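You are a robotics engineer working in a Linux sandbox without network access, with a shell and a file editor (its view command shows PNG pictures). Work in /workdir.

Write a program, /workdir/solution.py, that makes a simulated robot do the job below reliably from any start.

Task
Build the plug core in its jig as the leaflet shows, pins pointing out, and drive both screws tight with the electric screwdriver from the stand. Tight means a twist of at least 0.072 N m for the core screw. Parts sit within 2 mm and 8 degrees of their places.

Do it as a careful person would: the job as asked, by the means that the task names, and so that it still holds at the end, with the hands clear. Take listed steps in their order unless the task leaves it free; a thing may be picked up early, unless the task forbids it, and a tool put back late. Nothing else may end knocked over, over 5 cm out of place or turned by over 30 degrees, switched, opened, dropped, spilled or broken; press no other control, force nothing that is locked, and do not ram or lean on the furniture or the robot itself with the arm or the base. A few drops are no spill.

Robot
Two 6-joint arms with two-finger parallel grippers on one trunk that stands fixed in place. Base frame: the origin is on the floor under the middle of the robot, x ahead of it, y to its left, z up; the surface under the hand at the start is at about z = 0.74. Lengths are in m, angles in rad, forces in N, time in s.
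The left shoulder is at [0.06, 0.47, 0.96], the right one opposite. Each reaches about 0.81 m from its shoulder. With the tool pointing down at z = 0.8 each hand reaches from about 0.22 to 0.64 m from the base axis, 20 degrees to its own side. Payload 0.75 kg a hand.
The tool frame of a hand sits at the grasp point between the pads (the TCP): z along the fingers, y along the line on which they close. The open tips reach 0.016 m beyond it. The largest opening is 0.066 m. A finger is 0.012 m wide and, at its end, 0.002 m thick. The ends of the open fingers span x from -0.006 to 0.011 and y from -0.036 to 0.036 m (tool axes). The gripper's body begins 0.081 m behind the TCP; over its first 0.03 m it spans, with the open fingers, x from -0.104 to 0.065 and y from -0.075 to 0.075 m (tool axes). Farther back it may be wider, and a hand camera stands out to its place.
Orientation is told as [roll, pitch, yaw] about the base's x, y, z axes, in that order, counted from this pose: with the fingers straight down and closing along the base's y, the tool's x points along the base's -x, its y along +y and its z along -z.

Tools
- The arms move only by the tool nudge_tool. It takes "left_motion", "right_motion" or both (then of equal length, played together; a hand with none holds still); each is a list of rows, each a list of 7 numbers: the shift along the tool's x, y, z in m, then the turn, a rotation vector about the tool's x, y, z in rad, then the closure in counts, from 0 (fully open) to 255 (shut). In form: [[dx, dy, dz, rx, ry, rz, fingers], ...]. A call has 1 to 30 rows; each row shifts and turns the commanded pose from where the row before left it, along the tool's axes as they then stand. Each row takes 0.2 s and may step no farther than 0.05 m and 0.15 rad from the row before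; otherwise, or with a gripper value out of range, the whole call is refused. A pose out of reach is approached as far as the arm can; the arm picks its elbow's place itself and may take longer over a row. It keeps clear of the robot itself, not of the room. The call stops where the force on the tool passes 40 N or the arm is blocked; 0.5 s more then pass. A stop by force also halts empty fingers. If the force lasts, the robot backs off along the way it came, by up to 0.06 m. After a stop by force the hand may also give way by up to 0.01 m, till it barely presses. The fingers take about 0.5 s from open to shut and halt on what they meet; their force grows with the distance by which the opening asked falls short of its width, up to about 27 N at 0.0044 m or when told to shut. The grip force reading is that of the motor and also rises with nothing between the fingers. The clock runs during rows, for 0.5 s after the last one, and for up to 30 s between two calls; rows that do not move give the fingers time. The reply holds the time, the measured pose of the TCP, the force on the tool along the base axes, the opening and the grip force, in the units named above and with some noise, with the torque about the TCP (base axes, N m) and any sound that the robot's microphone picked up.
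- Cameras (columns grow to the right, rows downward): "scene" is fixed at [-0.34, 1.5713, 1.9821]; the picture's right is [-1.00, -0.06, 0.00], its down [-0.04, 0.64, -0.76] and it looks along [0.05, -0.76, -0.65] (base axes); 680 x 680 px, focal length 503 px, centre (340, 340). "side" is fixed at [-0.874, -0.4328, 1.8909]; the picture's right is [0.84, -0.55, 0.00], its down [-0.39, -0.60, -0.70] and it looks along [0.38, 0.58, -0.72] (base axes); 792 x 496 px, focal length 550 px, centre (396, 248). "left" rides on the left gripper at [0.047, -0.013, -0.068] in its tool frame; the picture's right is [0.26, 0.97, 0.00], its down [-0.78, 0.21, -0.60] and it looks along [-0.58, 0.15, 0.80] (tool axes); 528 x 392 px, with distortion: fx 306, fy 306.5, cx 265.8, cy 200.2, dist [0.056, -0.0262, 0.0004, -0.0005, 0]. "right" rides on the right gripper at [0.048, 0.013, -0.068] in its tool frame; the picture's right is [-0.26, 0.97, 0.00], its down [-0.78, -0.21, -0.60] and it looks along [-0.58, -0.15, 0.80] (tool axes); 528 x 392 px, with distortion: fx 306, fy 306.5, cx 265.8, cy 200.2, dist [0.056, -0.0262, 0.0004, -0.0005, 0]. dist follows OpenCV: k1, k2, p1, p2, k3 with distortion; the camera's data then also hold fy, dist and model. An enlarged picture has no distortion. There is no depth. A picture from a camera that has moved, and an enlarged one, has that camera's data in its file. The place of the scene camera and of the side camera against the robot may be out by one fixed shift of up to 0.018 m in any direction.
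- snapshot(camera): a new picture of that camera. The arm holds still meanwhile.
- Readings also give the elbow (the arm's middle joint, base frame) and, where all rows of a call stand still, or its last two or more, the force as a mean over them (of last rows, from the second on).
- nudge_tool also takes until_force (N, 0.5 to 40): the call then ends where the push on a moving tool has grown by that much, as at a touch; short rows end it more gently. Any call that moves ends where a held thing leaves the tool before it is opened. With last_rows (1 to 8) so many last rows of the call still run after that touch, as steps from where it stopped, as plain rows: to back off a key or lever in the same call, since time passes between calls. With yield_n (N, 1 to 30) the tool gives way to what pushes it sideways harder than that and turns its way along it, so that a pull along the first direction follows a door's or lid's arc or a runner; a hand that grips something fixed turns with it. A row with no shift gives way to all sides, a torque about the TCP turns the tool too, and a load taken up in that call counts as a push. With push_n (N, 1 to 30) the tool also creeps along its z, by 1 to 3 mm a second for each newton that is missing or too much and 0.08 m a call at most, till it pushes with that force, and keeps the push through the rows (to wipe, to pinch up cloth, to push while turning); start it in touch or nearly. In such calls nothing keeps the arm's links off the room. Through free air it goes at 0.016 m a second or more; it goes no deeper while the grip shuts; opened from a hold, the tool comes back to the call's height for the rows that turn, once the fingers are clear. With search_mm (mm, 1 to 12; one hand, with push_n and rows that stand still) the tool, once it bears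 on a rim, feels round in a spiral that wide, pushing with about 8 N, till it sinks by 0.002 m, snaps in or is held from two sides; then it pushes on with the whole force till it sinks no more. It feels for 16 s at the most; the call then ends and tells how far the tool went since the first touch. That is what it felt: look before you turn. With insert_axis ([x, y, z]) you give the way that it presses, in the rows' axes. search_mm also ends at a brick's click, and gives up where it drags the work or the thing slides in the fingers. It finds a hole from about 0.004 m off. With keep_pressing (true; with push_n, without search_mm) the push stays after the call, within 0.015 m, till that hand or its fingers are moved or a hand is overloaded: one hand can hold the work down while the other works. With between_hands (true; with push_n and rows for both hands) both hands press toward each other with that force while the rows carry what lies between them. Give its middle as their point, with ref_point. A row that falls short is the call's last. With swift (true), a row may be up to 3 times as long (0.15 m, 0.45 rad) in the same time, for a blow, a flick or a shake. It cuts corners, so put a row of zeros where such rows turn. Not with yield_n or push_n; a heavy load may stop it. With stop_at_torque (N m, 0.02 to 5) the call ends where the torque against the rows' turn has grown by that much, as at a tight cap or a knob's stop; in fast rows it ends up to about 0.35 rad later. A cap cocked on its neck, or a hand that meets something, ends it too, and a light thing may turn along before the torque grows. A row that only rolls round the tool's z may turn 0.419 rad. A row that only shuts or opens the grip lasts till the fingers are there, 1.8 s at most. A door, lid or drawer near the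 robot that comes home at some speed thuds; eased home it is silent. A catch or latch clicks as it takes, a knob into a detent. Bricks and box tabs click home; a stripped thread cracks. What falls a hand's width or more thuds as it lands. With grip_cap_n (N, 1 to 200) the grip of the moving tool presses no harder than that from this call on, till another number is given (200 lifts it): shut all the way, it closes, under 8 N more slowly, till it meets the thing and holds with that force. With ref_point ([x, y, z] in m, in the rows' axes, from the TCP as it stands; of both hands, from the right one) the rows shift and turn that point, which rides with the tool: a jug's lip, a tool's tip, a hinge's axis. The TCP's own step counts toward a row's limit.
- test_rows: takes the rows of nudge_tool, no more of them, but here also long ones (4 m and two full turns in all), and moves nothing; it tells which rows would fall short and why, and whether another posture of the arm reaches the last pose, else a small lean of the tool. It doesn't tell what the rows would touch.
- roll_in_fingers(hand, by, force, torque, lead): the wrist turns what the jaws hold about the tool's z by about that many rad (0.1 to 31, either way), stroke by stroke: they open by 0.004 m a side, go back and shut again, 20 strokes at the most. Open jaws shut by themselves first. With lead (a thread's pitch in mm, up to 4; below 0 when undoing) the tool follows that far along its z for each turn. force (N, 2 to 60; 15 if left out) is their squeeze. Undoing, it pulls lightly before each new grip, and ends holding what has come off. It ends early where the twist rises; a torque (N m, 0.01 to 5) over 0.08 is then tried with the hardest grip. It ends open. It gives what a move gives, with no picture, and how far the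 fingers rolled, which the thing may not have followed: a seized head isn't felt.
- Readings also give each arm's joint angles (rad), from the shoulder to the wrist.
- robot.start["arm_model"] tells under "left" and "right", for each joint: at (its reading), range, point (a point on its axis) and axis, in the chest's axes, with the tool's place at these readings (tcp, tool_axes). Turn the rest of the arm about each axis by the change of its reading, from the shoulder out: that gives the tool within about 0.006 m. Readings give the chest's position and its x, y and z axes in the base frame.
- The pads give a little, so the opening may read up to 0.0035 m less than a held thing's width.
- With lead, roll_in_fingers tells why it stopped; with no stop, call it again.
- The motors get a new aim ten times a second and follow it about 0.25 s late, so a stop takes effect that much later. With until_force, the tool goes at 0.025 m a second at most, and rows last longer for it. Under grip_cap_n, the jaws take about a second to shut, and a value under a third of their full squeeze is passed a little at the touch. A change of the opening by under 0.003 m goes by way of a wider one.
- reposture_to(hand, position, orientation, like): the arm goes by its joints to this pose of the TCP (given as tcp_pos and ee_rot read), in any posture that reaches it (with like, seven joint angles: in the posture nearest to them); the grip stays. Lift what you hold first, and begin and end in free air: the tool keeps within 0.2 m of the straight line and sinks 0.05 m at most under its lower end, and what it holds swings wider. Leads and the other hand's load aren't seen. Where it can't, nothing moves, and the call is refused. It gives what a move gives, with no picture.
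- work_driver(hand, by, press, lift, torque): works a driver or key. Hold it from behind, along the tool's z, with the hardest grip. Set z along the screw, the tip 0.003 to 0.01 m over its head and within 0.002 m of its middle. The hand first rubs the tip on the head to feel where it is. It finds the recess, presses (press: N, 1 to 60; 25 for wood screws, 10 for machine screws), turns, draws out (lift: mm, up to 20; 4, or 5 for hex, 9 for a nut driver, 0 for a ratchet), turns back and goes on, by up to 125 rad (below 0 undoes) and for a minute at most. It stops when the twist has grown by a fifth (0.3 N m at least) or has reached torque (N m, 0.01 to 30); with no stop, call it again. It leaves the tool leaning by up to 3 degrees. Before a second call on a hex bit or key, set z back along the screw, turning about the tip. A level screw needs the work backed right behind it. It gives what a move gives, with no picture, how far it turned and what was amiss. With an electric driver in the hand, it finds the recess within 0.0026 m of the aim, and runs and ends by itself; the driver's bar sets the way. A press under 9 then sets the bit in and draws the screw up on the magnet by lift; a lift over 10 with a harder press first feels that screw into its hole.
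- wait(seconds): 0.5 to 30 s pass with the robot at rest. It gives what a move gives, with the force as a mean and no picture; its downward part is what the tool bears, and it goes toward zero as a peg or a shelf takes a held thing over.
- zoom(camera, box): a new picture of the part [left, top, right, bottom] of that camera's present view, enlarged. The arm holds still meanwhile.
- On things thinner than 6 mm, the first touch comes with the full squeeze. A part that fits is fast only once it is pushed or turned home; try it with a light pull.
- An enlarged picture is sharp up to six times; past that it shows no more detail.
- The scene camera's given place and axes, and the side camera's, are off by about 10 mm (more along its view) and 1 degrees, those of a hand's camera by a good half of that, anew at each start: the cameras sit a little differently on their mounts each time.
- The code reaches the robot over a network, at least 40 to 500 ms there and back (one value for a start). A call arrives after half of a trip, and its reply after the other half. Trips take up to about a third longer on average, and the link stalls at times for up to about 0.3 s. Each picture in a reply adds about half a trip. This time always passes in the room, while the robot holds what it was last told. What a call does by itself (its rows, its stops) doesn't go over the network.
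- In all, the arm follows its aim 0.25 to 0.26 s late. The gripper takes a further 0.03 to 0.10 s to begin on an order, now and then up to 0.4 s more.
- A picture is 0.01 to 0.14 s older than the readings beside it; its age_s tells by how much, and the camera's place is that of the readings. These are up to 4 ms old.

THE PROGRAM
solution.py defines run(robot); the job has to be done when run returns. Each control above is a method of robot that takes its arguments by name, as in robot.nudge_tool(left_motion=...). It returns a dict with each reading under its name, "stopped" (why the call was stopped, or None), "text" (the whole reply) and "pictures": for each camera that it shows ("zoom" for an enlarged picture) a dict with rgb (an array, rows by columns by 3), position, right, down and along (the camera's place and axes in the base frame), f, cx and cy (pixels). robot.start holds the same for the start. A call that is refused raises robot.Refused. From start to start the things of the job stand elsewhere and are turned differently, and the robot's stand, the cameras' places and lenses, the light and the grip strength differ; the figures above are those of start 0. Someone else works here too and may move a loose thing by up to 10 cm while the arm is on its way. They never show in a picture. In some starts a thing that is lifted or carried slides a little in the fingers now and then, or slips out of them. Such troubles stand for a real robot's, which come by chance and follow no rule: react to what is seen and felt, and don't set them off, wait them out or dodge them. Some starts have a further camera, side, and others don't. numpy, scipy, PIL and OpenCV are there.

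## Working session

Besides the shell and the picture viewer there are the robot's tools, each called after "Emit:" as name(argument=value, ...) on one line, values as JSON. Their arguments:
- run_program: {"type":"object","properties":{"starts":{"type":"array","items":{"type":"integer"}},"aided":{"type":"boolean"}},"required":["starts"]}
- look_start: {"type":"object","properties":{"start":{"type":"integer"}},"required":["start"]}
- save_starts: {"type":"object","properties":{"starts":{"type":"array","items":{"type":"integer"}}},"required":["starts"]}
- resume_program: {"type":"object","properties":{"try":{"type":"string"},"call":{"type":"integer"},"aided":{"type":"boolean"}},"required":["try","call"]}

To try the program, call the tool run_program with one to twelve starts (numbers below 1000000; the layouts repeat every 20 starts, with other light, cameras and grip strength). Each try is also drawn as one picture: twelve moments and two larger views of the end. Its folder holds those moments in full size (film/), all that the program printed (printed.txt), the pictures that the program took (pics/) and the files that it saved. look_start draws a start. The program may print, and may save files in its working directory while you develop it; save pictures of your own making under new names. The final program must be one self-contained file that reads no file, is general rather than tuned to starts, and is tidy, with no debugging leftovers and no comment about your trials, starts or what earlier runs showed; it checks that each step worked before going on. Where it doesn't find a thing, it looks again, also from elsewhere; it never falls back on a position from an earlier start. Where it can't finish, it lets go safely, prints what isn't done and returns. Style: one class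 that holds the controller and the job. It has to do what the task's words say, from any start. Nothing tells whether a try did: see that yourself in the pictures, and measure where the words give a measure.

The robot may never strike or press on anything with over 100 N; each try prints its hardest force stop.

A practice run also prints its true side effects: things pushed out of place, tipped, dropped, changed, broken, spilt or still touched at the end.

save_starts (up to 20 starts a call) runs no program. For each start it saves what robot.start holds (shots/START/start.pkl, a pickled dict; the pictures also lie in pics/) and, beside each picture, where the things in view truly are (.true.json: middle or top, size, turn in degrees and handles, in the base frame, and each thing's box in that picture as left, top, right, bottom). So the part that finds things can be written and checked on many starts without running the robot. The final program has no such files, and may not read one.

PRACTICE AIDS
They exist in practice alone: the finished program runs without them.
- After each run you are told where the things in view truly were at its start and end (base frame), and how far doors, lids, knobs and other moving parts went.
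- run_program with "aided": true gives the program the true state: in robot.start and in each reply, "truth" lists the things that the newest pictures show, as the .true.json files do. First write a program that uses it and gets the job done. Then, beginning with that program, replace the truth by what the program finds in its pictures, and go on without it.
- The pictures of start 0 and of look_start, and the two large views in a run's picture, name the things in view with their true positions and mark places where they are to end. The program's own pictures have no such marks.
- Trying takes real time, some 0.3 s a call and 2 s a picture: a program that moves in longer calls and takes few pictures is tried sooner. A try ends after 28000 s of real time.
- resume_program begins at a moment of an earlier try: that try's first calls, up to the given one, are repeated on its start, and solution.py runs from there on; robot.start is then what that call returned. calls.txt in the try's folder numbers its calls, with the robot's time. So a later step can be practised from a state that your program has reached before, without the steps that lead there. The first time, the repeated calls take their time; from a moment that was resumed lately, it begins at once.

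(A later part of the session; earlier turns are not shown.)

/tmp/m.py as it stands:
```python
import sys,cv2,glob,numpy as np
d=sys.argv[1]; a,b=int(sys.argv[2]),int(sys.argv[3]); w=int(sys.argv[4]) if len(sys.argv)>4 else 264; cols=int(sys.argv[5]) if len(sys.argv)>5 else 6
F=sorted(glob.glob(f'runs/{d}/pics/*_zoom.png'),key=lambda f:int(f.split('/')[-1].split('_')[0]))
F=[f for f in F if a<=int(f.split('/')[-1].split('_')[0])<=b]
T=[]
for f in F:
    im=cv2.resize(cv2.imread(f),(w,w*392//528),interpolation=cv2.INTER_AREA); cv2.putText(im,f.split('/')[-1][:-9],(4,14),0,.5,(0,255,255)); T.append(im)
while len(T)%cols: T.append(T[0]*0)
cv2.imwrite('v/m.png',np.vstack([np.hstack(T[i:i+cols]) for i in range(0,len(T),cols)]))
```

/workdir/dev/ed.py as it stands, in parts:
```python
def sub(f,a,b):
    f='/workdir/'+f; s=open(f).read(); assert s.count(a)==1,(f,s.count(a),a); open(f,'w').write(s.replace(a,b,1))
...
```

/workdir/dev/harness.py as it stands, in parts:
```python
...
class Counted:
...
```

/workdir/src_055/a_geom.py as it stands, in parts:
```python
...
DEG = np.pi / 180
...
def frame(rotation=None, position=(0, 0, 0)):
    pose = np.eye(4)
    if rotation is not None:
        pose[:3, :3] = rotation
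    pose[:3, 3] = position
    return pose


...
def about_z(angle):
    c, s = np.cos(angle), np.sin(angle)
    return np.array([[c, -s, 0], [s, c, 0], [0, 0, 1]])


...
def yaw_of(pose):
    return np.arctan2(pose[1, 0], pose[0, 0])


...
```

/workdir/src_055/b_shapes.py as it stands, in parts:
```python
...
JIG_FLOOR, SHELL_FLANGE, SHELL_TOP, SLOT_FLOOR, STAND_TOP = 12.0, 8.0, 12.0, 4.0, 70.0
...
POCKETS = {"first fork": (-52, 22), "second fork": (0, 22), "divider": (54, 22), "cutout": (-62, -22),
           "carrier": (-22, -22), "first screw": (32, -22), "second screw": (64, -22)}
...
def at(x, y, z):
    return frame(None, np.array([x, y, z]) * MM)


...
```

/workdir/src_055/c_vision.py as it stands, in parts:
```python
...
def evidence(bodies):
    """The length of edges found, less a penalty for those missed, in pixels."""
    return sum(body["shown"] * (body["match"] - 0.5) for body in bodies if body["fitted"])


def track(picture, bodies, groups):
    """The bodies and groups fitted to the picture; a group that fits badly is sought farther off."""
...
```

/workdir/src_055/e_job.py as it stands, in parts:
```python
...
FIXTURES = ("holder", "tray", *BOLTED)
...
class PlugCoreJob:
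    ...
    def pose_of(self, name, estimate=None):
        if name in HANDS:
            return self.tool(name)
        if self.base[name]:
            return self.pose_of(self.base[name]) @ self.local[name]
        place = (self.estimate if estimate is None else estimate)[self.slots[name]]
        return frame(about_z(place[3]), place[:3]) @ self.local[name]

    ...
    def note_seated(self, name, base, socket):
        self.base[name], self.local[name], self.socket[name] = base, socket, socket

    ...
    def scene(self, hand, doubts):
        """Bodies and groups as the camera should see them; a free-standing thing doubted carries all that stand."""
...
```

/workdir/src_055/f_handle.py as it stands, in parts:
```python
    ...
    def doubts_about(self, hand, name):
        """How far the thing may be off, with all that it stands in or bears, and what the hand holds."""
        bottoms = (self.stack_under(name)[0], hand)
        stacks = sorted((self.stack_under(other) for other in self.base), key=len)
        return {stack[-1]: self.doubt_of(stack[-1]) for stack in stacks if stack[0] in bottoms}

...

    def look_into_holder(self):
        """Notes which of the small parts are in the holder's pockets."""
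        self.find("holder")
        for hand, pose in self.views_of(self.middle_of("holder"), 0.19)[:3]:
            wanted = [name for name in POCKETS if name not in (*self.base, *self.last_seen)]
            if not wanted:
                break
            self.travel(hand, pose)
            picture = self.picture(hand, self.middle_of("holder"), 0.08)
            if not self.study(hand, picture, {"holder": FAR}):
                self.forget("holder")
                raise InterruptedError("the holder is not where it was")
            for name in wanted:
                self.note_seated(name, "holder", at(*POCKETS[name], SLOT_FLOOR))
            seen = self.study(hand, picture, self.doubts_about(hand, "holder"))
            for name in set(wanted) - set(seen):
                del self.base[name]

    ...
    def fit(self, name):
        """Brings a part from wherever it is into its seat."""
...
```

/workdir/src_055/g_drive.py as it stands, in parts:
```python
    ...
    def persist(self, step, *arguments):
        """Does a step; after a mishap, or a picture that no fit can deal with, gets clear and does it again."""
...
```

View /workdir/v/m.png

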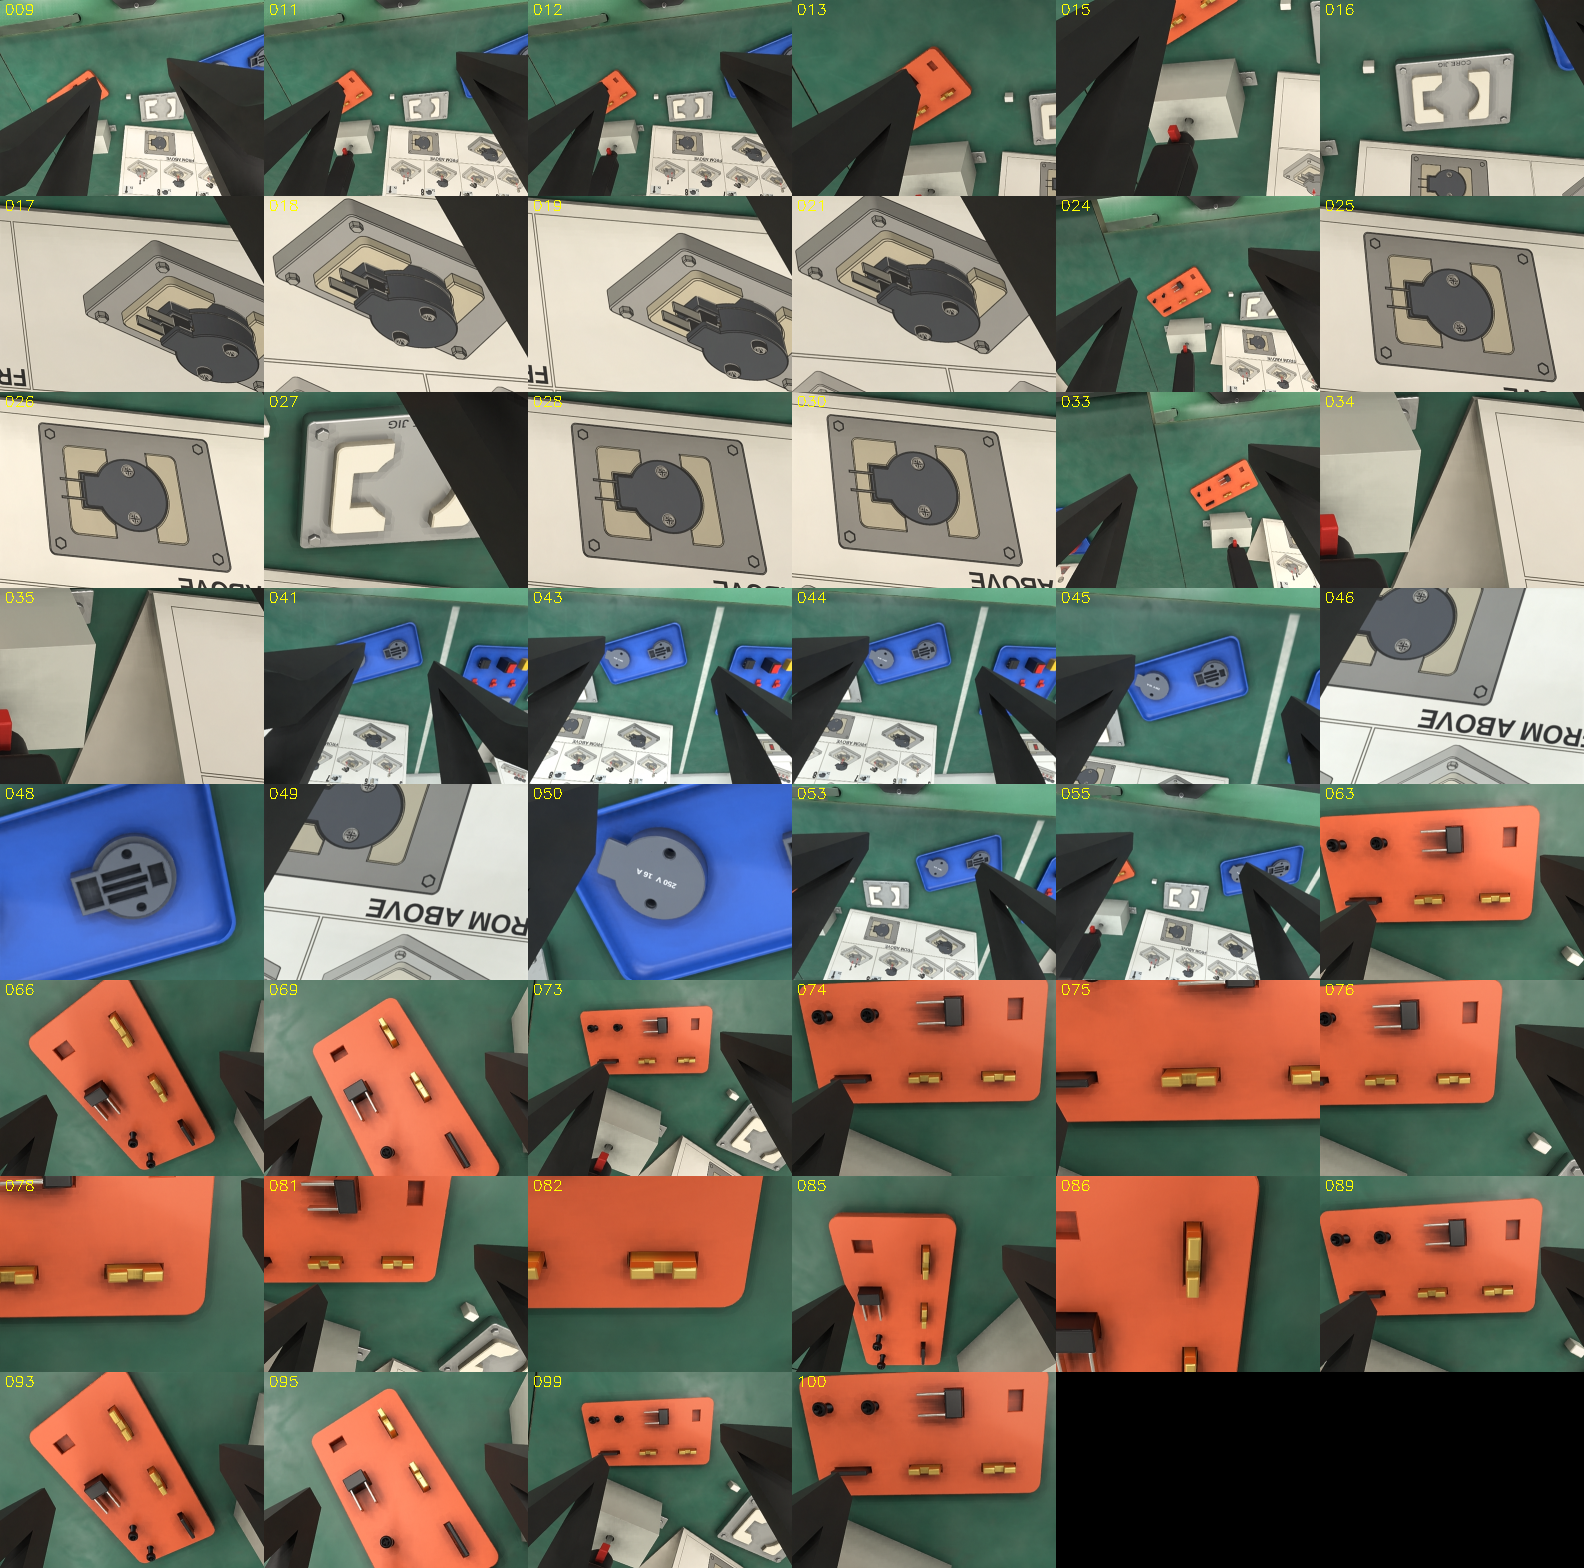

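```bash
cd /workdir && sed -n 300,560p src/f_handle.py
```

```text
    def pick(self, name, hand, grip, width, skew):
        def goal(height):
            return raised(self.pose_of(name) @ grip @ skewed(skew), height)

        self.open_round(hand, name, goal(12 * MM), width, (5, 10, 15, 24))
        self.travel(hand, goal(HOVER))
        for radius, height, tolerance in ((0.06, 16 * MM, 1.5 * MM), (0.035, 11 * MM, 0.8 * MM)):
            self.confirm(hand, name, radius)
            if np.isinf(self.reach_costs(hand, goal(3 * MM)[None], width, self.obstacles(name), 5 * MM)):
                raise InterruptedError(f"there is no room for that grip on the {name}")
            self.approach(hand, goal(height), tolerance=tolerance, stride=12 * MM, tries=4)
        self.open_round(hand, name, goal(0), width, (5, 7, 10, 13))
        overlap = (apply(self.pose_of(name), SHAPES[kind_of(name)]["points"])[:, 2].max()
                   - apply(goal(0), TIP_CORNERS)[:, 2].min())
        self.lower(hand, goal(-4 * MM if overlap < 5 * MM else -0.5 * MM))
        self.relax(hand)
        self.pinch(hand, name, grip, width)
        self.rise(hand, 9 * MM, HOVER)

    def slide_holder(self, distance):
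        """Draws the holder away from the robot's platform, with the shut fingertips hooked into an empty pocket."""
        def goal(height):
            return raised(self.pose_of("holder") @ grip, height)

        costs = self.grip_costs(GRIPS["holder"], raised(self.pose_of("holder"), 3 * MM), self.obstacles())
        if np.isinf(costs.min()):
            return
        hand, grip, _ = self.cheapest(GRIPS["holder"], costs)
        self.travel(hand, goal(HOVER))
        self.confirm(hand, "holder", 0.07)
        self.set_fingers(hand, 0)
        self.approach(hand, goal(6 * MM), stride=12 * MM, tries=4)
        self.lower(hand, goal(-6 * MM))
        self.stir(hand, [goal(-4 * MM)] * 8, [2 * MM] * 7 + [0])
        start = self.tool(hand)
        for way in np.arange(3 * MM, distance + 12 * MM, 3 * MM):
            gone, force = gap_between(start, self.tool(hand), TIP), self.force(hand)
            if gone[0] > distance or length(force) > BUMP:
                break
            self.load[hand] = np.clip(self.load[hand] - 0.4 * (TOUCH - force[2]), -3, 0)
            self.steer(hand, [self.joints_for(hand, shifted(start, (way, 0, gone[2] - 0.5 * MM)))] * 2, False)
        self.draw_out(hand)
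        self.set_fingers(hand, OPEN)
        self.forget("holder")

    def make_room_for(self, name):
        """Moves the holder a little if a part in it is too near the robot's platform for a square grip."""
        for _ in range(3 - self.setbacks):
            lacking = PLATFORM_EDGE + ELBOW_ROOM - self.middle_of(name)[0]
            if self.base[name] == "holder" and lacking > 12 * MM:
                self.slide_holder(min(lacking, 0.03))
                self.locate(name)

    def turn_over(self, name):
        """Passes a part that was taken upside down to the other hand, which comes at it from the opposite side."""
        def goal(gap):
            return self.pose_of(name) @ table["pose"][grip] @ at(0, 0, -gap)

        giver, table = self.base[name], GRIPS[kind_of(name)]
        taker, takings = HANDS[giver == "left"], self.local[name] @ table["pose"]
        level = hand_pose(MEETING_POINT, np.sign(SHOULDERS[taker][1]) * 90 * DEG, 90 * DEG)
        offers = np.array([level @ frame(about_z(roll * DEG)) for roll in range(0, 360, 15)])
        costs = [strain(self.joints_for(giver, offer)) + strain(self.joints_for(taker, offer @ takings))
                 + table["cost"] + 10 * takings[:, 1, 1] ** 2 - 2 * (offer @ takings)[:, 2, 0] for offer in offers]
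        offer, grip = np.unravel_index(np.argmin(costs), np.shape(costs))
        self.travel(giver, offers[offer])
        self.set_fingers(taker, OPEN)
        self.travel(taker, goal(60))
        for gap in (30, 0):
            picture = self.picture(taker, self.middle_of(name), 0.05)
            if not any(self.study(taker, dict(picture, ground=ground), {name: OFFERED}) for ground in (BLACK, GREEN)):
                raise InterruptedError(f"the {name} cannot be made out in the other hand")
            self.approach(taker, goal(gap), tolerance=1.5 * MM, tries=3)
        self.pinch(taker, name, table["pose"][grip], table["width"][grip])
        self.set_fingers(giver, OPEN)
        self.approach(giver, self.tool(giver) @ at(0, 0, -60), tolerance=5 * MM, tries=1, stride=15 * MM)

    def let_go(self, name, hand):
        """Opens the fingers without letting the arm spring down or aside."""
        self.relax(hand)
        self.open_round(hand, name, self.tool(hand), self.opening(hand), (5, 7, 10))

    def put_down(self, name, hand):
        """Sets the held part on the table so that it can be taken better, or else just as it hangs."""
        def goal(height):
            return raised(stops[choice], height) @ inverse(self.local[name])

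        self.measure_hold(name, self.pose_of(name))
        rests = [*resting_poses(kind_of(name)), laid_down(kind_of(name), FINGERS_DOWN @ self.local[name][:3, :3])]
        stops, costs, _ = self.stopovers(name, rests)
        costs = np.minimum(costs, 60)
        costs[-len(stops) // len(rests):] = 80
        for look in (True, False):
            choice = self.easiest(name, stops, costs, 2 * MM if look else 5 * MM)
            choice = self.easiest(name, stops, costs, 20 * MM) if choice is None else choice
            if choice is None:
                raise RuntimeError(f"the {name} cannot be set down")
            self.travel(hand, goal(HOVER))
            if look:
                self.scan(hand)
        self.approach(hand, goal(6 * MM), tolerance=1.5 * MM, stride=12 * MM, tries=3)
        self.lower(hand, goal(-5 * MM))
        self.let_go(name, hand)
        self.forget(name)
        self.rise(hand, 12 * MM, HOVER + 15 * MM)
        self.set_fingers(hand, OPEN)

    def stir(self, hand, poses, radii, point=TIP):
        """Leads the tool through poses while the wrist circles a point of it by the given radii."""
        angles = 1.15 * np.arange(len(poses))
        sideways = np.linalg.pinv(arm_jacobian(hand, self.joints[hand], point)[[0, 1, 5], 3:], 0.05)[:, :2]
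        circles = np.c_[np.cos(angles), np.sin(angles)] * np.array(radii)[:, None] @ sideways.T
        self.steer(hand, self.joints_for(hand, np.array(poses)), False, np.pad(circles, ((0, 0), (3, 0))))

    def over_seat(self, name, level, slide=(0, 0), dip=(0, 0)):
        """The part's pose at a level (mm) over its seat, slid aside (mm) and dipped toward one corner."""
        base, seat = SEATS[name]
        tilt = np.array(ENTRY_TILTS[kind_of(name)]) * (-dip[1], dip[0]) * DEG
        return moved(self.pose_of(base) @ seat, np.r_[np.r_[slide, level] * MM, tilt, 0])

    def off_seat(self, name):
        return apply(inverse(self.over_seat(name, 0)), self.pose_of(name)[:3, 3]) / MM

    def feel_in(self, name, hand, dip):
        """Sets the held part on the rim of its seat with one corner dipping in, and slides it till it sinks.

        It comes down along the camera's line of sight, on which its place is least well known.
        """
        def goal(*place):
            return self.over_seat(name, *place) @ inverse(self.local[name])

        def on_sight(distance):
            return goal(rim + distance * sight[2], distance * sight[:2] - 0.9 * corner, dip)

        depth, corner, point = SEAT_DEPTHS[kind_of(name)], np.sign(dip), self.local[name][:3, 3]
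        sight = unit(apply(inverse(self.over_seat(name, depth)), self.camera(hand)[:3, 3]))
        rim, push, circles = depth + 0.3, np.zeros(2), [0.8 * MM] * 6 + [0]
        self.approach(hand, raised(on_sight(2), 2.5 * MM), point, 0.6 * MM, 4)
        for distance in (2, 0, -2):
            self.lower(hand, raised(on_sight(distance), -0.5 * MM), point)
        self.lower(hand, goal(depth - 5, self.off_seat(name)[:2], dip), point)
        rim = self.off_seat(name)[2]
        for slide in (0, 0.7, 1.4, 2, 2):
            off, force = self.off_seat(name), self.force(hand)
            if off[2] < max(rim - 2.5, depth - 4, 1.5) or length(force[:2]) > 6.5:
                break
            push += 0.4 * (slide * corner - off[:2]) * (length(force[:2]) < 4)
            self.load[hand] = np.clip(self.load[hand] - 0.4 * (TOUCH - force[2]), -3, 0)
            self.stir(hand, [goal(off[2] - 2, slide * corner + push, dip)] * 7, circles, point)
        self.load[hand], off = 0, self.off_seat(name)
        self.stir(hand, [goal(off[2] - 1.5, off[:2], dip * share) for share in np.linspace(1, 0, 7)], circles, point)
        levels = np.arange(depth - GUIDED + 1)
        room = self.clearance(hand, np.array([goal(level) for level in levels]), self.opening(hand), self.obstacles())
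        self.lower(hand, goal(min(levels[room > 0], default=levels[-1]) - 2, self.off_seat(name)[:2]), point)

    def insert(self, name, hand, symmetry):
        """Tries to put the held part into its seat, that way round, and lets go if it sinks."""
        def sees_it(radius):
            return self.sees_held(name, base, self.over_seat(name, depth + 8)[:3, 3], radius + size_of(name) / 3)

        base, depth = SEATS[name][0], SEAT_DEPTHS[kind_of(name)]
        self.local[name] = self.local[name] @ inverse(symmetry)
        dips = lattice((1, -1, 0.3, -0.3), (1, -1, 0.3, -0.3), [0])[:, :2]
        costs = 10 * (2 - abs(dips).sum(1))
        for _ in range(4):
            if name in POCKETS and not self.measure_hold(name, self.over_seat(name, HOVER / MM)):
                break
            choice = self.easiest(name, [self.over_seat(name, depth - GUIDED, dip=dip) for dip in dips], costs)
            if choice is None:
                break
            costs[choice] += 9
            self.travel(hand, self.over_seat(name, HOVER / MM) @ inverse(self.local[name]))
            if not sees_it(0.05) and name not in POCKETS:
                break
            above = self.over_seat(name, depth + 10, dip=dips[choice])
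            self.approach(hand, above @ inverse(self.local[name]), self.local[name][:3, 3], 1.5 * MM, 3, 15 * MM)
            if not sees_it(0.03):
                break
            self.feel_in(name, hand, dips[choice])
            if self.off_seat(name)[2] < depth - (3 if name in POCKETS else 1.5):
                self.let_go(name, hand)
                self.note_seated(name, *SEATS[name])
                self.rise(hand, 9 * MM, 25 * MM)
                self.set_fingers(hand, OPEN)
                return True
            self.draw_out(hand)
        return False

    def sits_right(self, hand, name):
        picture = self.picture(hand, self.middle_of(name), 0.045)
        self.local[name] = self.socket[name]
        seen = self.study(hand, picture, {**self.doubts_about(hand, name), name: UNPROVEN})
        off = step_between(self.socket[name], self.local[name])
        self.local[name] = self.socket[name]
        askew = length(off[3:5 if name in SCREWS else 6]) > (9 if name in POCKETS else 5) * DEG
        return seen.get(name, 0) > 0.7 and length(off[:3]) < 1.8 * MM and not askew

    def is_seen_seated(self, name):
        """Whether a part sits as noted, seen aslant; a new screw, which may just lie so, is seen from two sides."""
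        def is_proven_by(hand):
            side = unit(middle - self.camera(hand)[:3, 3])
            if all(side @ other < np.cos(20 * DEG) for other in sides) and self.sits_right(hand, name):
                sides.append(side)
            return len(sides) > (name in SCREWS and name not in self.done)

        middle, sides = self.middle_of(name), []
        for hand in sorted(set(self.mount) - self.parked):
            sight = middle - self.camera(hand)[:3, 3]
            in_view = length(sight) < 0.18 and unit(sight) @ self.camera(hand)[:3, 2] > 0.8
            if in_view and unit(sight)[2] > -np.cos(18 * DEG) and is_proven_by(hand):
                return True
        for hand, pose in self.views_of(middle, 0.14, (10, 0, 25))[:5 if name in self.done or sides else 3]:
            self.travel(hand, pose)
            if is_proven_by(hand):
                return True
        return False

    def is_home(self, name):
        """Looks whether a part sits home, and keeps the list of those that do."""
        self.note_seated(name, *SEATS[name])
        if self.is_seen_seated(name):
            self.done.add(name)
        else:
            self.done.discard(name)
            self.forget(name)
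        return name in self.done

    def fit(self, name):
        """Brings a part from wherever it is into its seat."""
        place = self.middle_of(name) if name in self.base else self.last_seen.get(name, UP)
        at_seat = name in self.done or length((place - self.over_seat(name, 0)[:3, 3])[:2]) < 10 * MM
        if at_seat and self.base.get(name) not in HANDS and self.is_home(name):
            return
        for _ in range(4):
            if self.base.get(name) not in HANDS:
                self.locate(name)
                self.make_room_for(name)
                self.pick(name, *self.plan_grip(name))
            if name not in POCKETS and self.local[name][2, 2] > 0.5:
                self.turn_over(name)
            hand, choice = self.base[name], self.easiest(name, self.goals_of(name))
            if choice is None or not self.insert(name, hand, symmetries(kind_of(name))[choice]):
                self.put_down(name, hand)
            elif self.is_home(name):
                return
            if choice is not None and name in STEPS:
                self.mend(name)
        raise InterruptedError(f"the {name} does not go home")

    def mend(self, name):
        """Sees to it that the parts before this one, as far as they show, still sit home."""
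        for earlier in STEPS[STEPS.index("cover") if name in SCREWS else 0:STEPS.index(name)]:
            self.persist(self.fit, earlier)
```

```bash
cd /workdir && cat src/g_drive.py src/z_run.py; cat mk; cat dev/ed.py; cat dev/drop.py
```

```text
    # ------------------------------------------------------------ the screwdriver

    def head_of(self, name):
        return apply(self.pose_of(name), SCREW_LENGTH * MM * UP)

    def driver_is_away(self):
        return self.base.get("driver") == "stand" and abs(yaw_of(self.socket["driver"])) < 20 * DEG

    def look_into_stand(self):
        """Looks whether the lost driver has dropped back into its stand."""
        self.note_seated("driver", "stand", DRIVER_SOCKET)
        for hand, pose in self.views_of(self.middle_of("driver"), 0.22, (-45, -30, -15))[:2]:
            self.travel(hand, pose)
            if self.look_at(hand, "driver", 0.15).get("driver", 0) > 0.7:
                return
        del self.base["driver"]

    def take_driver(self):
        """Takes the driver from the side, so that the camera looks down its shaft; returns the hand that has it."""
        if self.base.get("driver") in HANDS:
            return self.base["driver"]
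        if "driver" not in self.base and "stand" in self.base:
            self.look_into_stand()
        self.locate("driver")
        hand, grip, width, skew = self.plan_grip("driver")
        if self.socket["driver"] is None:
            self.pick("driver", hand, grip, width, skew)
            if grip[2, 0] < 0.88:
                self.put_down("driver", hand)
                raise InterruptedError("the driver had to be moved before it can be taken properly")
            return hand
        self.set_fingers(hand, OPEN)
        self.travel(hand, self.pose_of("driver") @ grip @ at(0, 0, -50))
        for tolerance in (2 * MM, 1 * MM):
            seen = self.look_at(hand, "stand", 0.11)
            if "driver" not in seen:
                if self.setbacks % 4 == 3:
                    self.forget("driver" if seen else "stand")
                raise InterruptedError("the driver cannot be made out in its stand")
            self.approach(hand, self.pose_of("driver") @ grip, tolerance=tolerance, tries=4, stride=15 * MM)
        self.pinch(hand, "driver", grip, width)
        self.approach(hand, raised(self.tool(hand), 0.08), self.bit(), 3 * MM, 2)
        return hand

    def bit(self):
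        return self.local["driver"][:3, 3]

    def see_bit(self, target):
        """Measures how the driver sits in the fingers and where the target is under its bit."""
        if not self.sees_held("driver", target, apply(self.pose_of("driver"), 0.06 * UP), 0.05):
            raise InterruptedError(f"the driver cannot be made out over the {target}")

    def bit_sight(self):
        """The line from the bit to the camera, per unit of height; pictures tell little of places along it."""
        sight = self.camera(self.base["driver"])[:3, 3] - self.pose_of("driver")[:3, 3]
        return sight / sight[2]

    def over_screw(self, name, attitude, offset):
        """The tool's pose that has the bit at an offset (mm) from the top of the screw's head."""
        return frame(attitude[:3, :3], self.head_of(name) + offset * MM) @ inverse(self.local["driver"])

    def off_screw(self, name):
        return (self.pose_of("driver")[:3, 3] - self.head_of(name)) / MM

    def sees_bit_in(self, name):
        """Whether the bit, which bears on something and so is about as high as the head, is in its recess."""
        self.see_bit("cover")
        too_high = (self.off_screw(name)[2] + RECESS_DEPTH) * MM
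        self.estimate[self.slots[self.base["driver"]][14:]] -= too_high * self.bit_sight()
        return length(self.off_screw(name)[:2]) < 2.2

    def set_bit(self, name, hand, attitude):
        """Brings the bit down on the screw's head along the line of sight, and stirs till it drops into the recess."""
        def on_sight(level):
            return self.over_screw(name, attitude, level * self.bit_sight())

        self.travel(hand, self.over_screw(name, attitude, 20 * UP))
        for _ in range(3):
            for level, tolerance in ((8, 1.7 * MM), (4, 0.7 * MM)):
                self.see_bit("cover")
                self.approach(hand, on_sight(level), self.bit(), tolerance)
            while level > -9 and self.force(hand)[2] < TOUCH:
                level -= 1.5
                self.lower(hand, on_sight(level), self.bit())
            self.load[hand] = -2.5
            self.stir(hand, [raised(on_sight(self.off_screw(name)[2]), -3 * MM)] * 8, [MM] * 7 + [0], self.bit())
            if self.sees_bit_in(name):
                return
            self.draw_out(hand, self.bit())
        raise InterruptedError(f"the bit does not find the head of the {name}")

    def run_down(self, name, hand, attitude):
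        """Presses, which starts the motor, for twice the time that the screw needs to run down and come tight."""
        self.note_seated(name, "cover", SEATS[name][1] @ at(0, 0, -SCREW_TRAVEL))
        joints, force, firm = self.joints_for(hand, self.over_screw(name, attitude, -5 * UP)), DRIVING_PRESS, 0
        self.press(hand, joints, force / 4)
        self.press(hand, joints, force, 8)
        for _ in range(9):
            was_firm = self.force(hand)[2] > DRIVING_PRESS - 3
            force += np.clip(DRIVING_PRESS - self.force(hand)[2], -2, 3)
            self.press(hand, joints, force, 6)
            firm += was_firm and self.force(hand)[2] > DRIVING_PRESS - 2
            if firm == 4 or self.off_screw(name)[2] < -13 or force > 1.7 * DRIVING_PRESS:
                break
        for force in (5, 1):
            self.press(hand, self.joints[hand], force)
        if firm < 4 or not self.sees_bit_in(name):
            raise InterruptedError(f"the bit has not stayed firmly in the {name}")

    def drive(self, name):
        """Drives one screw; after a mishap it begins with a look at the core and a fresh grip on the driver."""
        if self.setbacks:
            self.return_driver()
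            self.settle_core()
        hand, attitudes = self.take_driver(), self.goals_of("driver")
        choice = self.easiest("driver", attitudes, self.variety(len(attitudes)))
        if choice is None:
            raise InterruptedError("the driver does not get to the screws the way it is held")
        self.set_bit(name, hand, attitudes[choice])
        self.run_down(name, hand, attitudes[choice])
        self.draw_out(hand, self.bit())

    def stand_driver(self, hand):
        """Lets the held driver down into its stand, turned as nearly as it was as the hand can."""
        def goal(level):
            return self.over_stand(level)[choice] @ inverse(self.local["driver"])

        choice = self.easiest("driver", self.over_stand(0), abs(DRIVER_TURNS) / 3)
        if choice is None:
            self.put_down("driver", hand)
            raise InterruptedError("the driver does not get to its stand the way it is held")
        self.travel(hand, goal(20))
        for level in (8, 4):
            self.see_bit("stand")
            self.approach(hand, goal(level), self.bit(), level * 0.25 * MM, 4)
        self.lower(hand, goal(-12), self.bit(), 4 * MM, 2.5 * TOUCH)
        if length(gap_between(self.tool(hand), goal(-14), self.bit())[:3]) > 7.5 * MM:
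            raise InterruptedError("the bit missed the hole of the stand")
        self.approach(hand, goal(-60), self.bit(), 3 * MM, 1)
        self.approach(hand, goal(-64.5), tolerance=1 * MM, tries=3, stride=2.5 * MM)
        for opening in (self.opening(hand) + 3, OPEN):
            self.set_fingers(hand, opening)
        self.note_seated("driver", "stand", DRIVER_SOCKET @ frame(about_z(DRIVER_TURNS[choice] * DEG)))
        self.approach(hand, self.tool(hand) @ at(0, 0, -55), tolerance=5 * MM, tries=1, stride=15 * MM)
        seen = self.look_at(hand, "stand", 0.11)
        if seen and "driver" not in seen:
            self.forget("driver")
            raise InterruptedError("the driver does not stand in its stand")

    def return_driver(self):
        for _ in range(4):
            if not self.driver_is_away():
                self.stand_driver(self.take_driver())

    def settle_core(self):
        """Sees to it that the closed core still lies in its jig."""
        if "cover" in self.base and not self.is_seen_seated("cover"):
            self.forget("shell")
            self.last_seen["core"], self.large_parts = self.last_seen["shell"], ("core",)
        if "core" in self.large_parts:
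            self.persist(self.fit, "core")
            self.forget("core")
            self.large_parts = ("shell", "cover")
            for name in STEPS:
                self.note_seated(name, SEATS[name][0], self.socket[name])

    # ------------------------------------------------------------ the job as a whole

    def get_clear(self):
        """After a mishap: lifts the hands off the work and notes what they have lost."""
        for hand in set(HANDS) - self.parked:
            held = next((name for name, base in self.base.items() if base == hand), None)
            self.relax(hand)
            if apply(self.tool(hand), TIP)[2] < TABLE + (0.22 if held == "driver" else 0.06):
                self.draw_out(hand, self.bit() if held == "driver" else TIP)
            if held:
                self.set_fingers(hand, 0)
            if held and self.opening(hand) < 1:
                self.forget(held)
            if held not in self.base:
                self.set_fingers(hand, OPEN)
            elif held != "driver" and self.setbacks % 3 == 0:
                self.put_down(held, hand)

    def persist(self, step, *arguments):
        """Does a step; after a mishap, or a picture that no fit can deal with, gets clear and does it again."""
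        before, self.setbacks = self.setbacks, 0
        while self.setbacks < 12:
            try:
                if self.setbacks:
                    self.get_clear()
                outcome, self.setbacks = step(*arguments), before
                return outcome
            except (InterruptedError, ValueError, cv2.error) as mishap:
                print("Mishap:", mishap)
                self.setbacks += 1
        raise RuntimeError("too many mishaps in one step")

    def work(self):
        self.persist(self.survey)
        for name in (*FIXTURES, *self.large_parts):
            self.persist(self.find, name)
        for name in POCKETS:
            self.persist(self.locate, name)
        for name in STEPS:
            if name == "cover":
                self.mend(name)
            self.persist(self.fit, name)
        for _ in range(3):
            for name in self.loose:
                self.persist(self.drive, name)
            self.persist(self.return_driver)
            self.persist(self.settle_core)
            self.loose = [name for name in self.loose if not self.persist(self.is_seen_seated, name)]
            if not self.loose:
                return
        raise RuntimeError("a screw's head stays above the cover")

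    def free_hands(self):
        """Puts away what the hands still hold, and takes them clear of the work."""
        for name, hand in list(self.base.items()):
            if hand in HANDS and name == "driver" and self.setbacks < 6:
                self.return_driver()
            elif hand in HANDS:
                self.put_down(name, hand)
        for hand in sorted(set(HANDS) - self.parked):
            self.park(hand)

    def run(self):
        for stage in (self.work, lambda: self.persist(self.free_hands)):
            try:
                stage()
            except Exception as trouble:
                print("Cannot go on:", trouble)
        undone = [f"the {name} is not fitted" for name in STEPS if name not in self.done]
        undone += [f"the {name} is not tight" for name in self.loose]
        undone += ["the core is out of its jig"] * ("core" in self.large_parts)
        undone += ["the driver is not back in its stand"] * (not self.driver_is_away())
        print("Not done: " + "; ".join(undone) if undone else "The plug core is built and both screws are tight.")


def run(robot):
    PlugCoreJob(robot).run()
#!/bin/bash
cd /workdir; if [ -n "$1" ]; then cat src/[a-y]_*.py dev/harness.py dev/$1.py > solution.py; else cat src/*.py > solution.py; fi; python -c "import solution"
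def sub(f,a,b):
    f='/workdir/'+f; s=open(f).read(); assert s.count(a)==1,(f,s.count(a),a); open(f,'w').write(s.replace(a,b,1))
def span(f,a,b,new):
    f='/workdir/'+f; s=open(f).read(); assert s.count(a)==1,(f,s.count(a),a); i=s.index(a); k=s.index(b,i+1) if b else len(s); open(f,'w').write(s[:i]+new+s[k:])
A,B,C,D,E,F,G,H='src/a_geom.py src/b_shapes.py src/c_vision.py src/d_arm.py src/e_job.py src/f_handle.py src/g_drive.py dev/harness.py'.split()
class Dropper(Dev):
    """dev only: lets two things fall once somewhere between their place and the seat"""
    dropped=None; limit=3300
    def maybe_drop(s,name,hand,to):
        if s.dropped is None:
            s.rng=np.random.default_rng(int(abs(s.estimate).sum()*1e6)%99991); s.dropped=set(STEPS)-set(s.rng.choice(STEPS,2,replace=False))|({'driver'} if s.rng.random()<0.6 else set())
        if name not in s.dropped:
            k=s.rng.uniform(0.0,1.0); to=to+np.r_[s.rng.normal(0,.03,2),0]
            for f in (1,.7,.4,0):
                g=shifted(s.tool(hand),f*k*(to-s.middle_of(name))*(1,1,0)+UP*.012)
                if np.isfinite(s.reach_costs(hand,g[None],s.opening(hand),s.obstacles())[0]): break
            s.dropped.add(name); s.travel(hand,g); log('DROP',name,s.middle_of(name)*1000); s.set_fingers(hand,OPEN); s.set_fingers(hand,0); raise InterruptedError('dropped '+name)
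    def insert(s,name,hand,symmetry):
        s.maybe_drop(name,hand,s.over_seat(name,0)[:3,3]); return super().insert(name,hand,symmetry)
    def set_bit(s,name,hand,attitude):
        s.maybe_drop('driver',hand,s.head_of(name)); return super().set_bit(name,hand,attitude)
def run(robot):
    Dropper(Counted(robot)).run()
```

```bash
cd /workdir && cat > dev/s.py <<'E'
class Short(Dev):
    def work(s):
        s.persist(s.survey)
        for name in (*FIXTURES, *s.large_parts): s.persist(s.find, name)
        tr=lambda: [(q['centre'],q.get('yaw')) for q in TRUTH.values() if isinstance(q,dict) and 'holder' in q['name']]
        print('holder',ps(s.pose_of('holder')),tr())
        s.persist(s.look_into_holder)
        print('after',ps(s.pose_of('holder')),[n for n in POCKETS if n in s.base])
def run(robot):
    Short(Counted(robot)).work()
E
./mk s
```

```text
(no output)
```

Emit:
run_program(starts=[1013], aided=true)

```text
start 1013: the program ran to its end; ended at 105 s after 47 calls; force stops 0; side effects: none; picture: runs/056_start1013/film.png
truly, at the start (base frame, m): core shell middle [0.352, 0.277, 0.75], turned -71.0 degrees; core cover middle [0.374, 0.173, 0.752], turned -113.0 degrees; contact fork middle [0.409, -0.136, 0.752], turned -62.0 degrees; contact fork middle [0.433, -0.182, 0.752], turned -62.0 degrees; thermal cutout middle [0.426, -0.05, 0.748], turned -4.0 degrees; prong carrier middle [0.388, -0.191, 0.752], turned -62.0 degrees; electric cross screwdriver middle [0.539, -0.18, 0.899], turned -90.0 degrees; way bar (green end pushed in: it drives in; red: o middle [0.534, -0.18, 0.848], slid to 0.005 (shut -0.005, open 0.005); electric cross screwdriver shaft middle [0.54, -0.18, 0.795], turned to 0.0 degrees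 (shut 0.0, open 360.0); core parts holder middle [0.414, -0.192, 0.745], turned -62.0 degrees; shell tray middle [0.368, 0.232, 0.747], turned -71.0 degrees; core leaflet middle [0.668, 0.11, 0.873], turned -102.0 degrees
truly, at the end (base frame, m): core shell middle [0.352, 0.277, 0.75], turned -71.0 degrees; core cover middle [0.374, 0.173, 0.752], turned -113.0 degrees; contact fork middle [0.409, -0.136, 0.752], turned -62.0 degrees; contact fork middle [0.433, -0.182, 0.752], turned -62.0 degrees; divider middle [0.458, -0.23, 0.752], turned -62.0 degrees; thermal cutout middle [0.426, -0.05, 0.748], turned -4.0 degrees; prong carrier middle [0.388, -0.191, 0.752], turned -62.0 degrees; core screw middle [0.409, -0.231, 0.755], turned -62.0 degrees; core screw middle [0.424, -0.259, 0.755], turned -62.0 degrees; core parts holder middle [0.414, -0.192, 0.745], turned -62.0 degrees; electric cross screwdriver middle [0.539, -0.18, 0.899], turned -90.0 degrees; rocker switch middle [0.375, 0.565, 0.765], turned -90.0 degrees; cord inlet middle [0.375, 0.507, 0.755], turned -90.0 degrees; surge module middle [0.375, 0.623, 0.754], turned -90.0 degrees; safety shutter middle [0.44, 0.507, 0.75], turned -90.0 degrees; safety shutter middle [0.44, 0.565, 0.75], turned -90.0 degrees
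truly, parts that move: way bar (green end pushed in: it drives in; red: o slides from -5 (shut) to 5 (open) mm: 5 at the start, 5 to 5 on the way, 5 at the end; electric cross screwdriver shaft turns from 0 (shut) to 360 (open) degrees: 0 at the start, 0 to 0 on the way, 0 at the end
holder (418.8 -189.4 740.0 | 0.0 0.0 117.8) [([0.414, -0.192, 0.745], -62.0)]
after (417.8 -192.4 740.0 | 0.0 0.0 117.5) []
```

```bash
cd /workdir/dev && python - <<'E'
from ed import *
sub(F,'''    def look_into_holder(self):
''','''    def orient_holder(self, hand, picture):
        """Tells by its pockets and the parts in them which way round the holder lies; its outline does not show it."""
        fits = []
        for _ in range(2):
            self.local["holder"] = self.local["holder"] @ frame(about_z(np.pi))
            bodies, _ = track(picture, *self.scene(hand, self.doubts_about(hand, "holder")))
            fits.append((evidence(bodies), self.local["holder"]))
        self.local["holder"] = max(fits, key=lambda fit: fit[0])[1]

    def look_into_holder(self):
''')
sub(F,'''                self.note_seated(name, "holder", at(*POCKETS[name], SLOT_FLOOR))
            seen =''','''                self.note_seated(name, "holder", at(*POCKETS[name], SLOT_FLOOR))
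            self.orient_holder(hand, picture)
            seen =''')
E
cd ..; ls runs/055_start1013/pics/*_zoom.png | sed 's/.*\///; s/_zoom.png//' | sort -n | tr '\n' ' ' | cut -c1-3000
```

```text
009 011 012 013 015 016 017 018 019 021 024 025 026 027 028 030 033 034 035 041 043 044 045 046 048 049 050 053 055 063 066 069 073 074 075 076 078 081 082 085 086 089 093 095 099 100 101 104 105 107 109 112 115 118 121 122 123 125 126 127 128 131 132 134 135 138 141 144 147 148 149 150 151 153 155 161 167 170 172 176 177 178 179 180 181 182 185 186 188 189 192 195 197 201 204 209 210 211 212 213 214 218 219 220 221 222 223 225 227 230 231 232 233 234 235 236 240 242 243 244 245 247 248 249 250 251 257 261 265 266 267 272 273 275 278 280 281 282 283 284 285 286 288 289 291 292 294 297 298 299 301 304 305 306 307 308 309 310 312 313 316 317 319 320 322 323 325 327 328 329 330 332 335 342 343 344 345 346 348 350 352 353 355 358 360 364 365 366 369 373 374 375 376 381 382 383 384 385 387 390 391 392 393 394 395 396 399 401 402 403 404 406 407 409 410 411 416 421 422 423 429 431 433 435 436 437 438 439 440 441 443 445 446 447 449 453 454 455 456 457 458 459 461 462 464 465 467 468 470 471 473 475 476 477 479 480 482 483 485 486 489 495 496 497 500 501 502 507 508 509 510 514 515 516 517 518 519 520 522 523 524 528 529 530 531 532 535 536 537 541 542 543 544 545 546 547 552 553 554 555 556 562 563 564 565 566 570 571 572 577 578 581 583 585 586 587 588 590 591 592 594 595 598 599 601 602 604 605 607 608 609 612 613 614 618 620 621 622 623 624 625 626 628 630 633 640 641 642 643 644 645 646 648 649 650 651 652 653 654 657 658 661 662 665 666 667 670 671 673 674 679 683 699 702 724 730 733 754 756 776 777 779 785 791 796 814 816 820 844 849 852 874 875 883 884 885 887 888 890 891 895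 898 899 924 925 927 929 932 935 952 953 955 958 962 967 987 988 990 992 997 1003 1020 1021 1024 1026 1029 1032 1053 1054 1058 1060 1063 1069 1087 1088 1090 1092 1096 1102 1123 1126 1145 1146 1151 1157 1164 1169 1186 1188 1192 1214 1220 1223 1239 1242 1261 1262 1263 1264 1266 1271 1274 1279 1299 1301 1306 1336 1341 1344 1362 1364 1367 1386 1388 1391 1412 1417 1421 1443 1445 1448 1464 1466 1469 1482 1484 1488 1506 1508 1513 1541 1543 1564 1565 1566 1567 1568 1573 1574 1575 1576 1578 1583 1585 1586 1587 1588 1589 1590 1592 1597 1603 1607 1625 1627 1630 1649 1652 1653 1654 1655 1656 1657 1660 1664 1683 1687 1711 1716 1719 1737 1739 1743 1777 1782 1786 1789 1810 1813 1832 1833 1834 1836 1837 1838 1840 1841 1843 1844 1848 1849 1856 1857 1860 1861 1862 1864 1865 1867 1868 1872 1875 1889 1891 1893 1914 1915 1917 1918 1919 1920 1925 1927 1933 1936 1953 1955 1960 1980 1982 1986 2011 2013 2019 2024 2039 2043 2056 2065 2070 2073 2087 2096 2102 2105 2129 2133 2134 2135 
```

```bash
cd /workdir && python /tmp/m.py 055_start1013 840 1065 220 7
```

```text
(no output)
```

View /workdir/v/m.png

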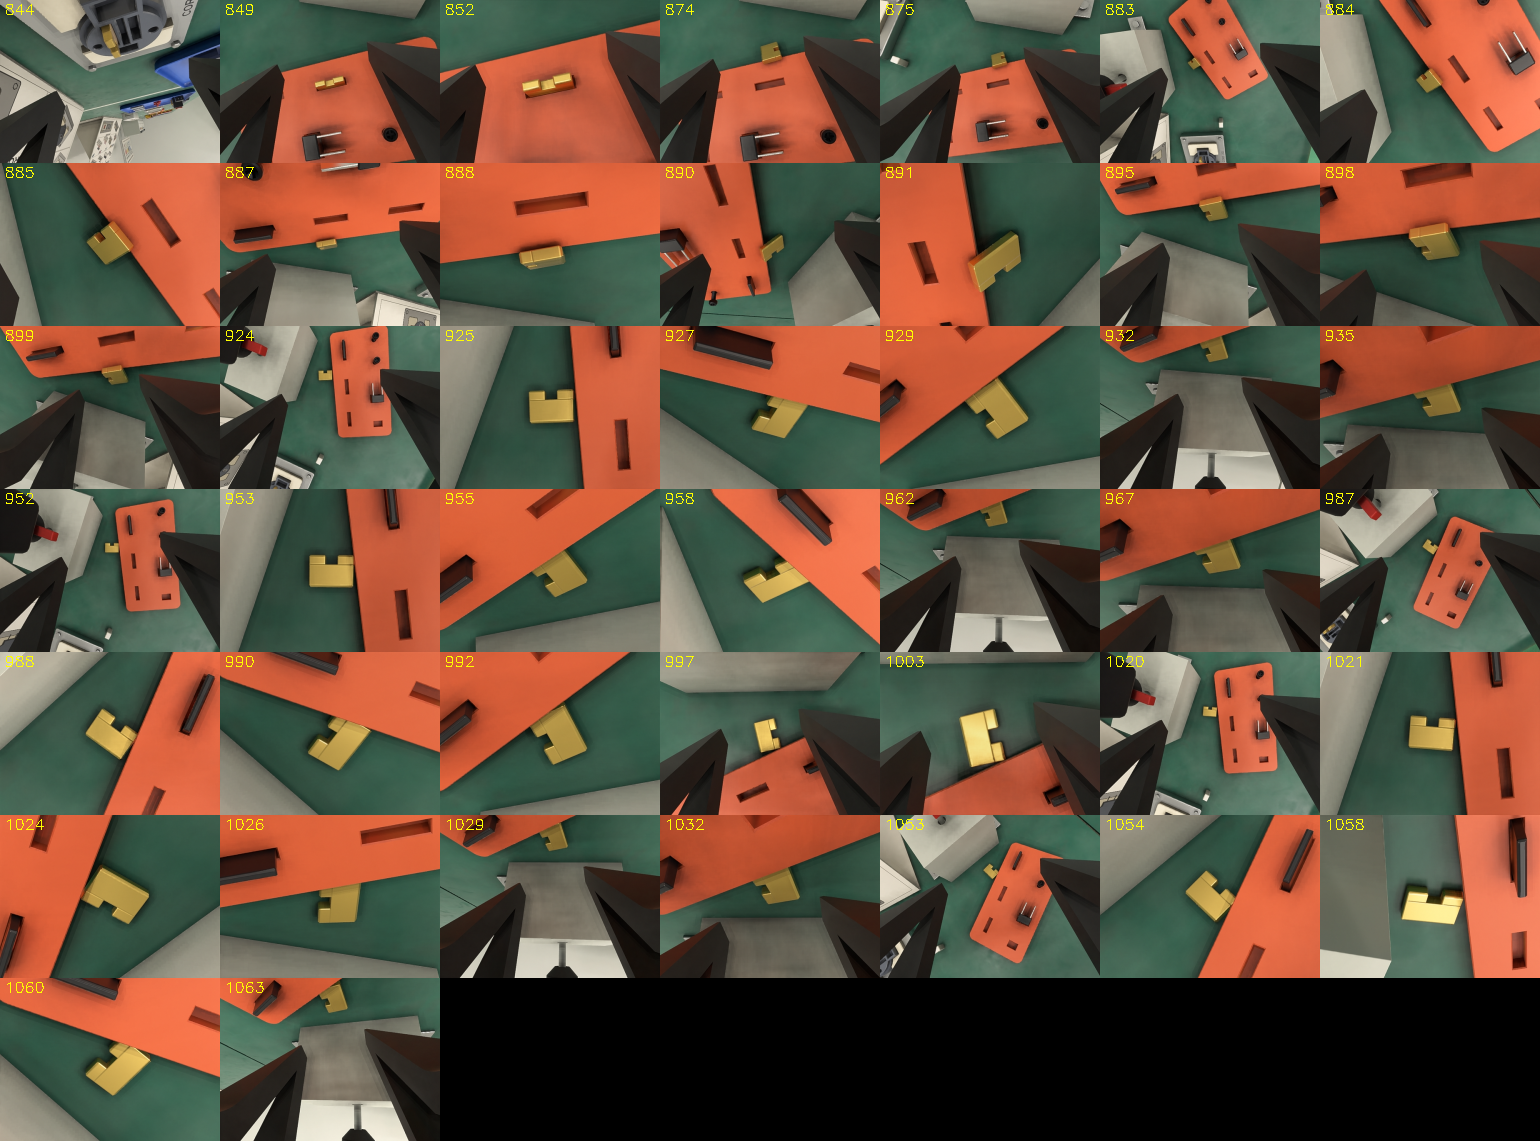

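```bash
cd /workdir && cat > dev/s.py <<'E'
class Short(Dev):
    def orient_holder(s,hand,picture):
        TRACKS.clear(); super().orient_holder(hand,picture); print('ev',[round(evidence(t[3][0])) for t in TRACKS],end=' ')
    def work(s):
        s.persist(s.survey)
        for name in (*FIXTURES, *s.large_parts): s.persist(s.find, name)
        tr=lambda n: [q.get('yaw') for q in TRUTH.values() if isinstance(q,dict) and q['name'].endswith(n) and 'core' in q['name']]
        print([(n,round(yaw_of(s.pose_of(n))/DEG),tr(n)) for n in ('holder','jig','shell','cover')])
        s.persist(s.look_into_holder)
        print('after',round(yaw_of(s.pose_of('holder'))/DEG),'missing',[n for n in POCKETS if n not in s.base])
def run(robot):
    Short(Counted(robot)).work()
E
./mk s
```

```text
(no output)
```

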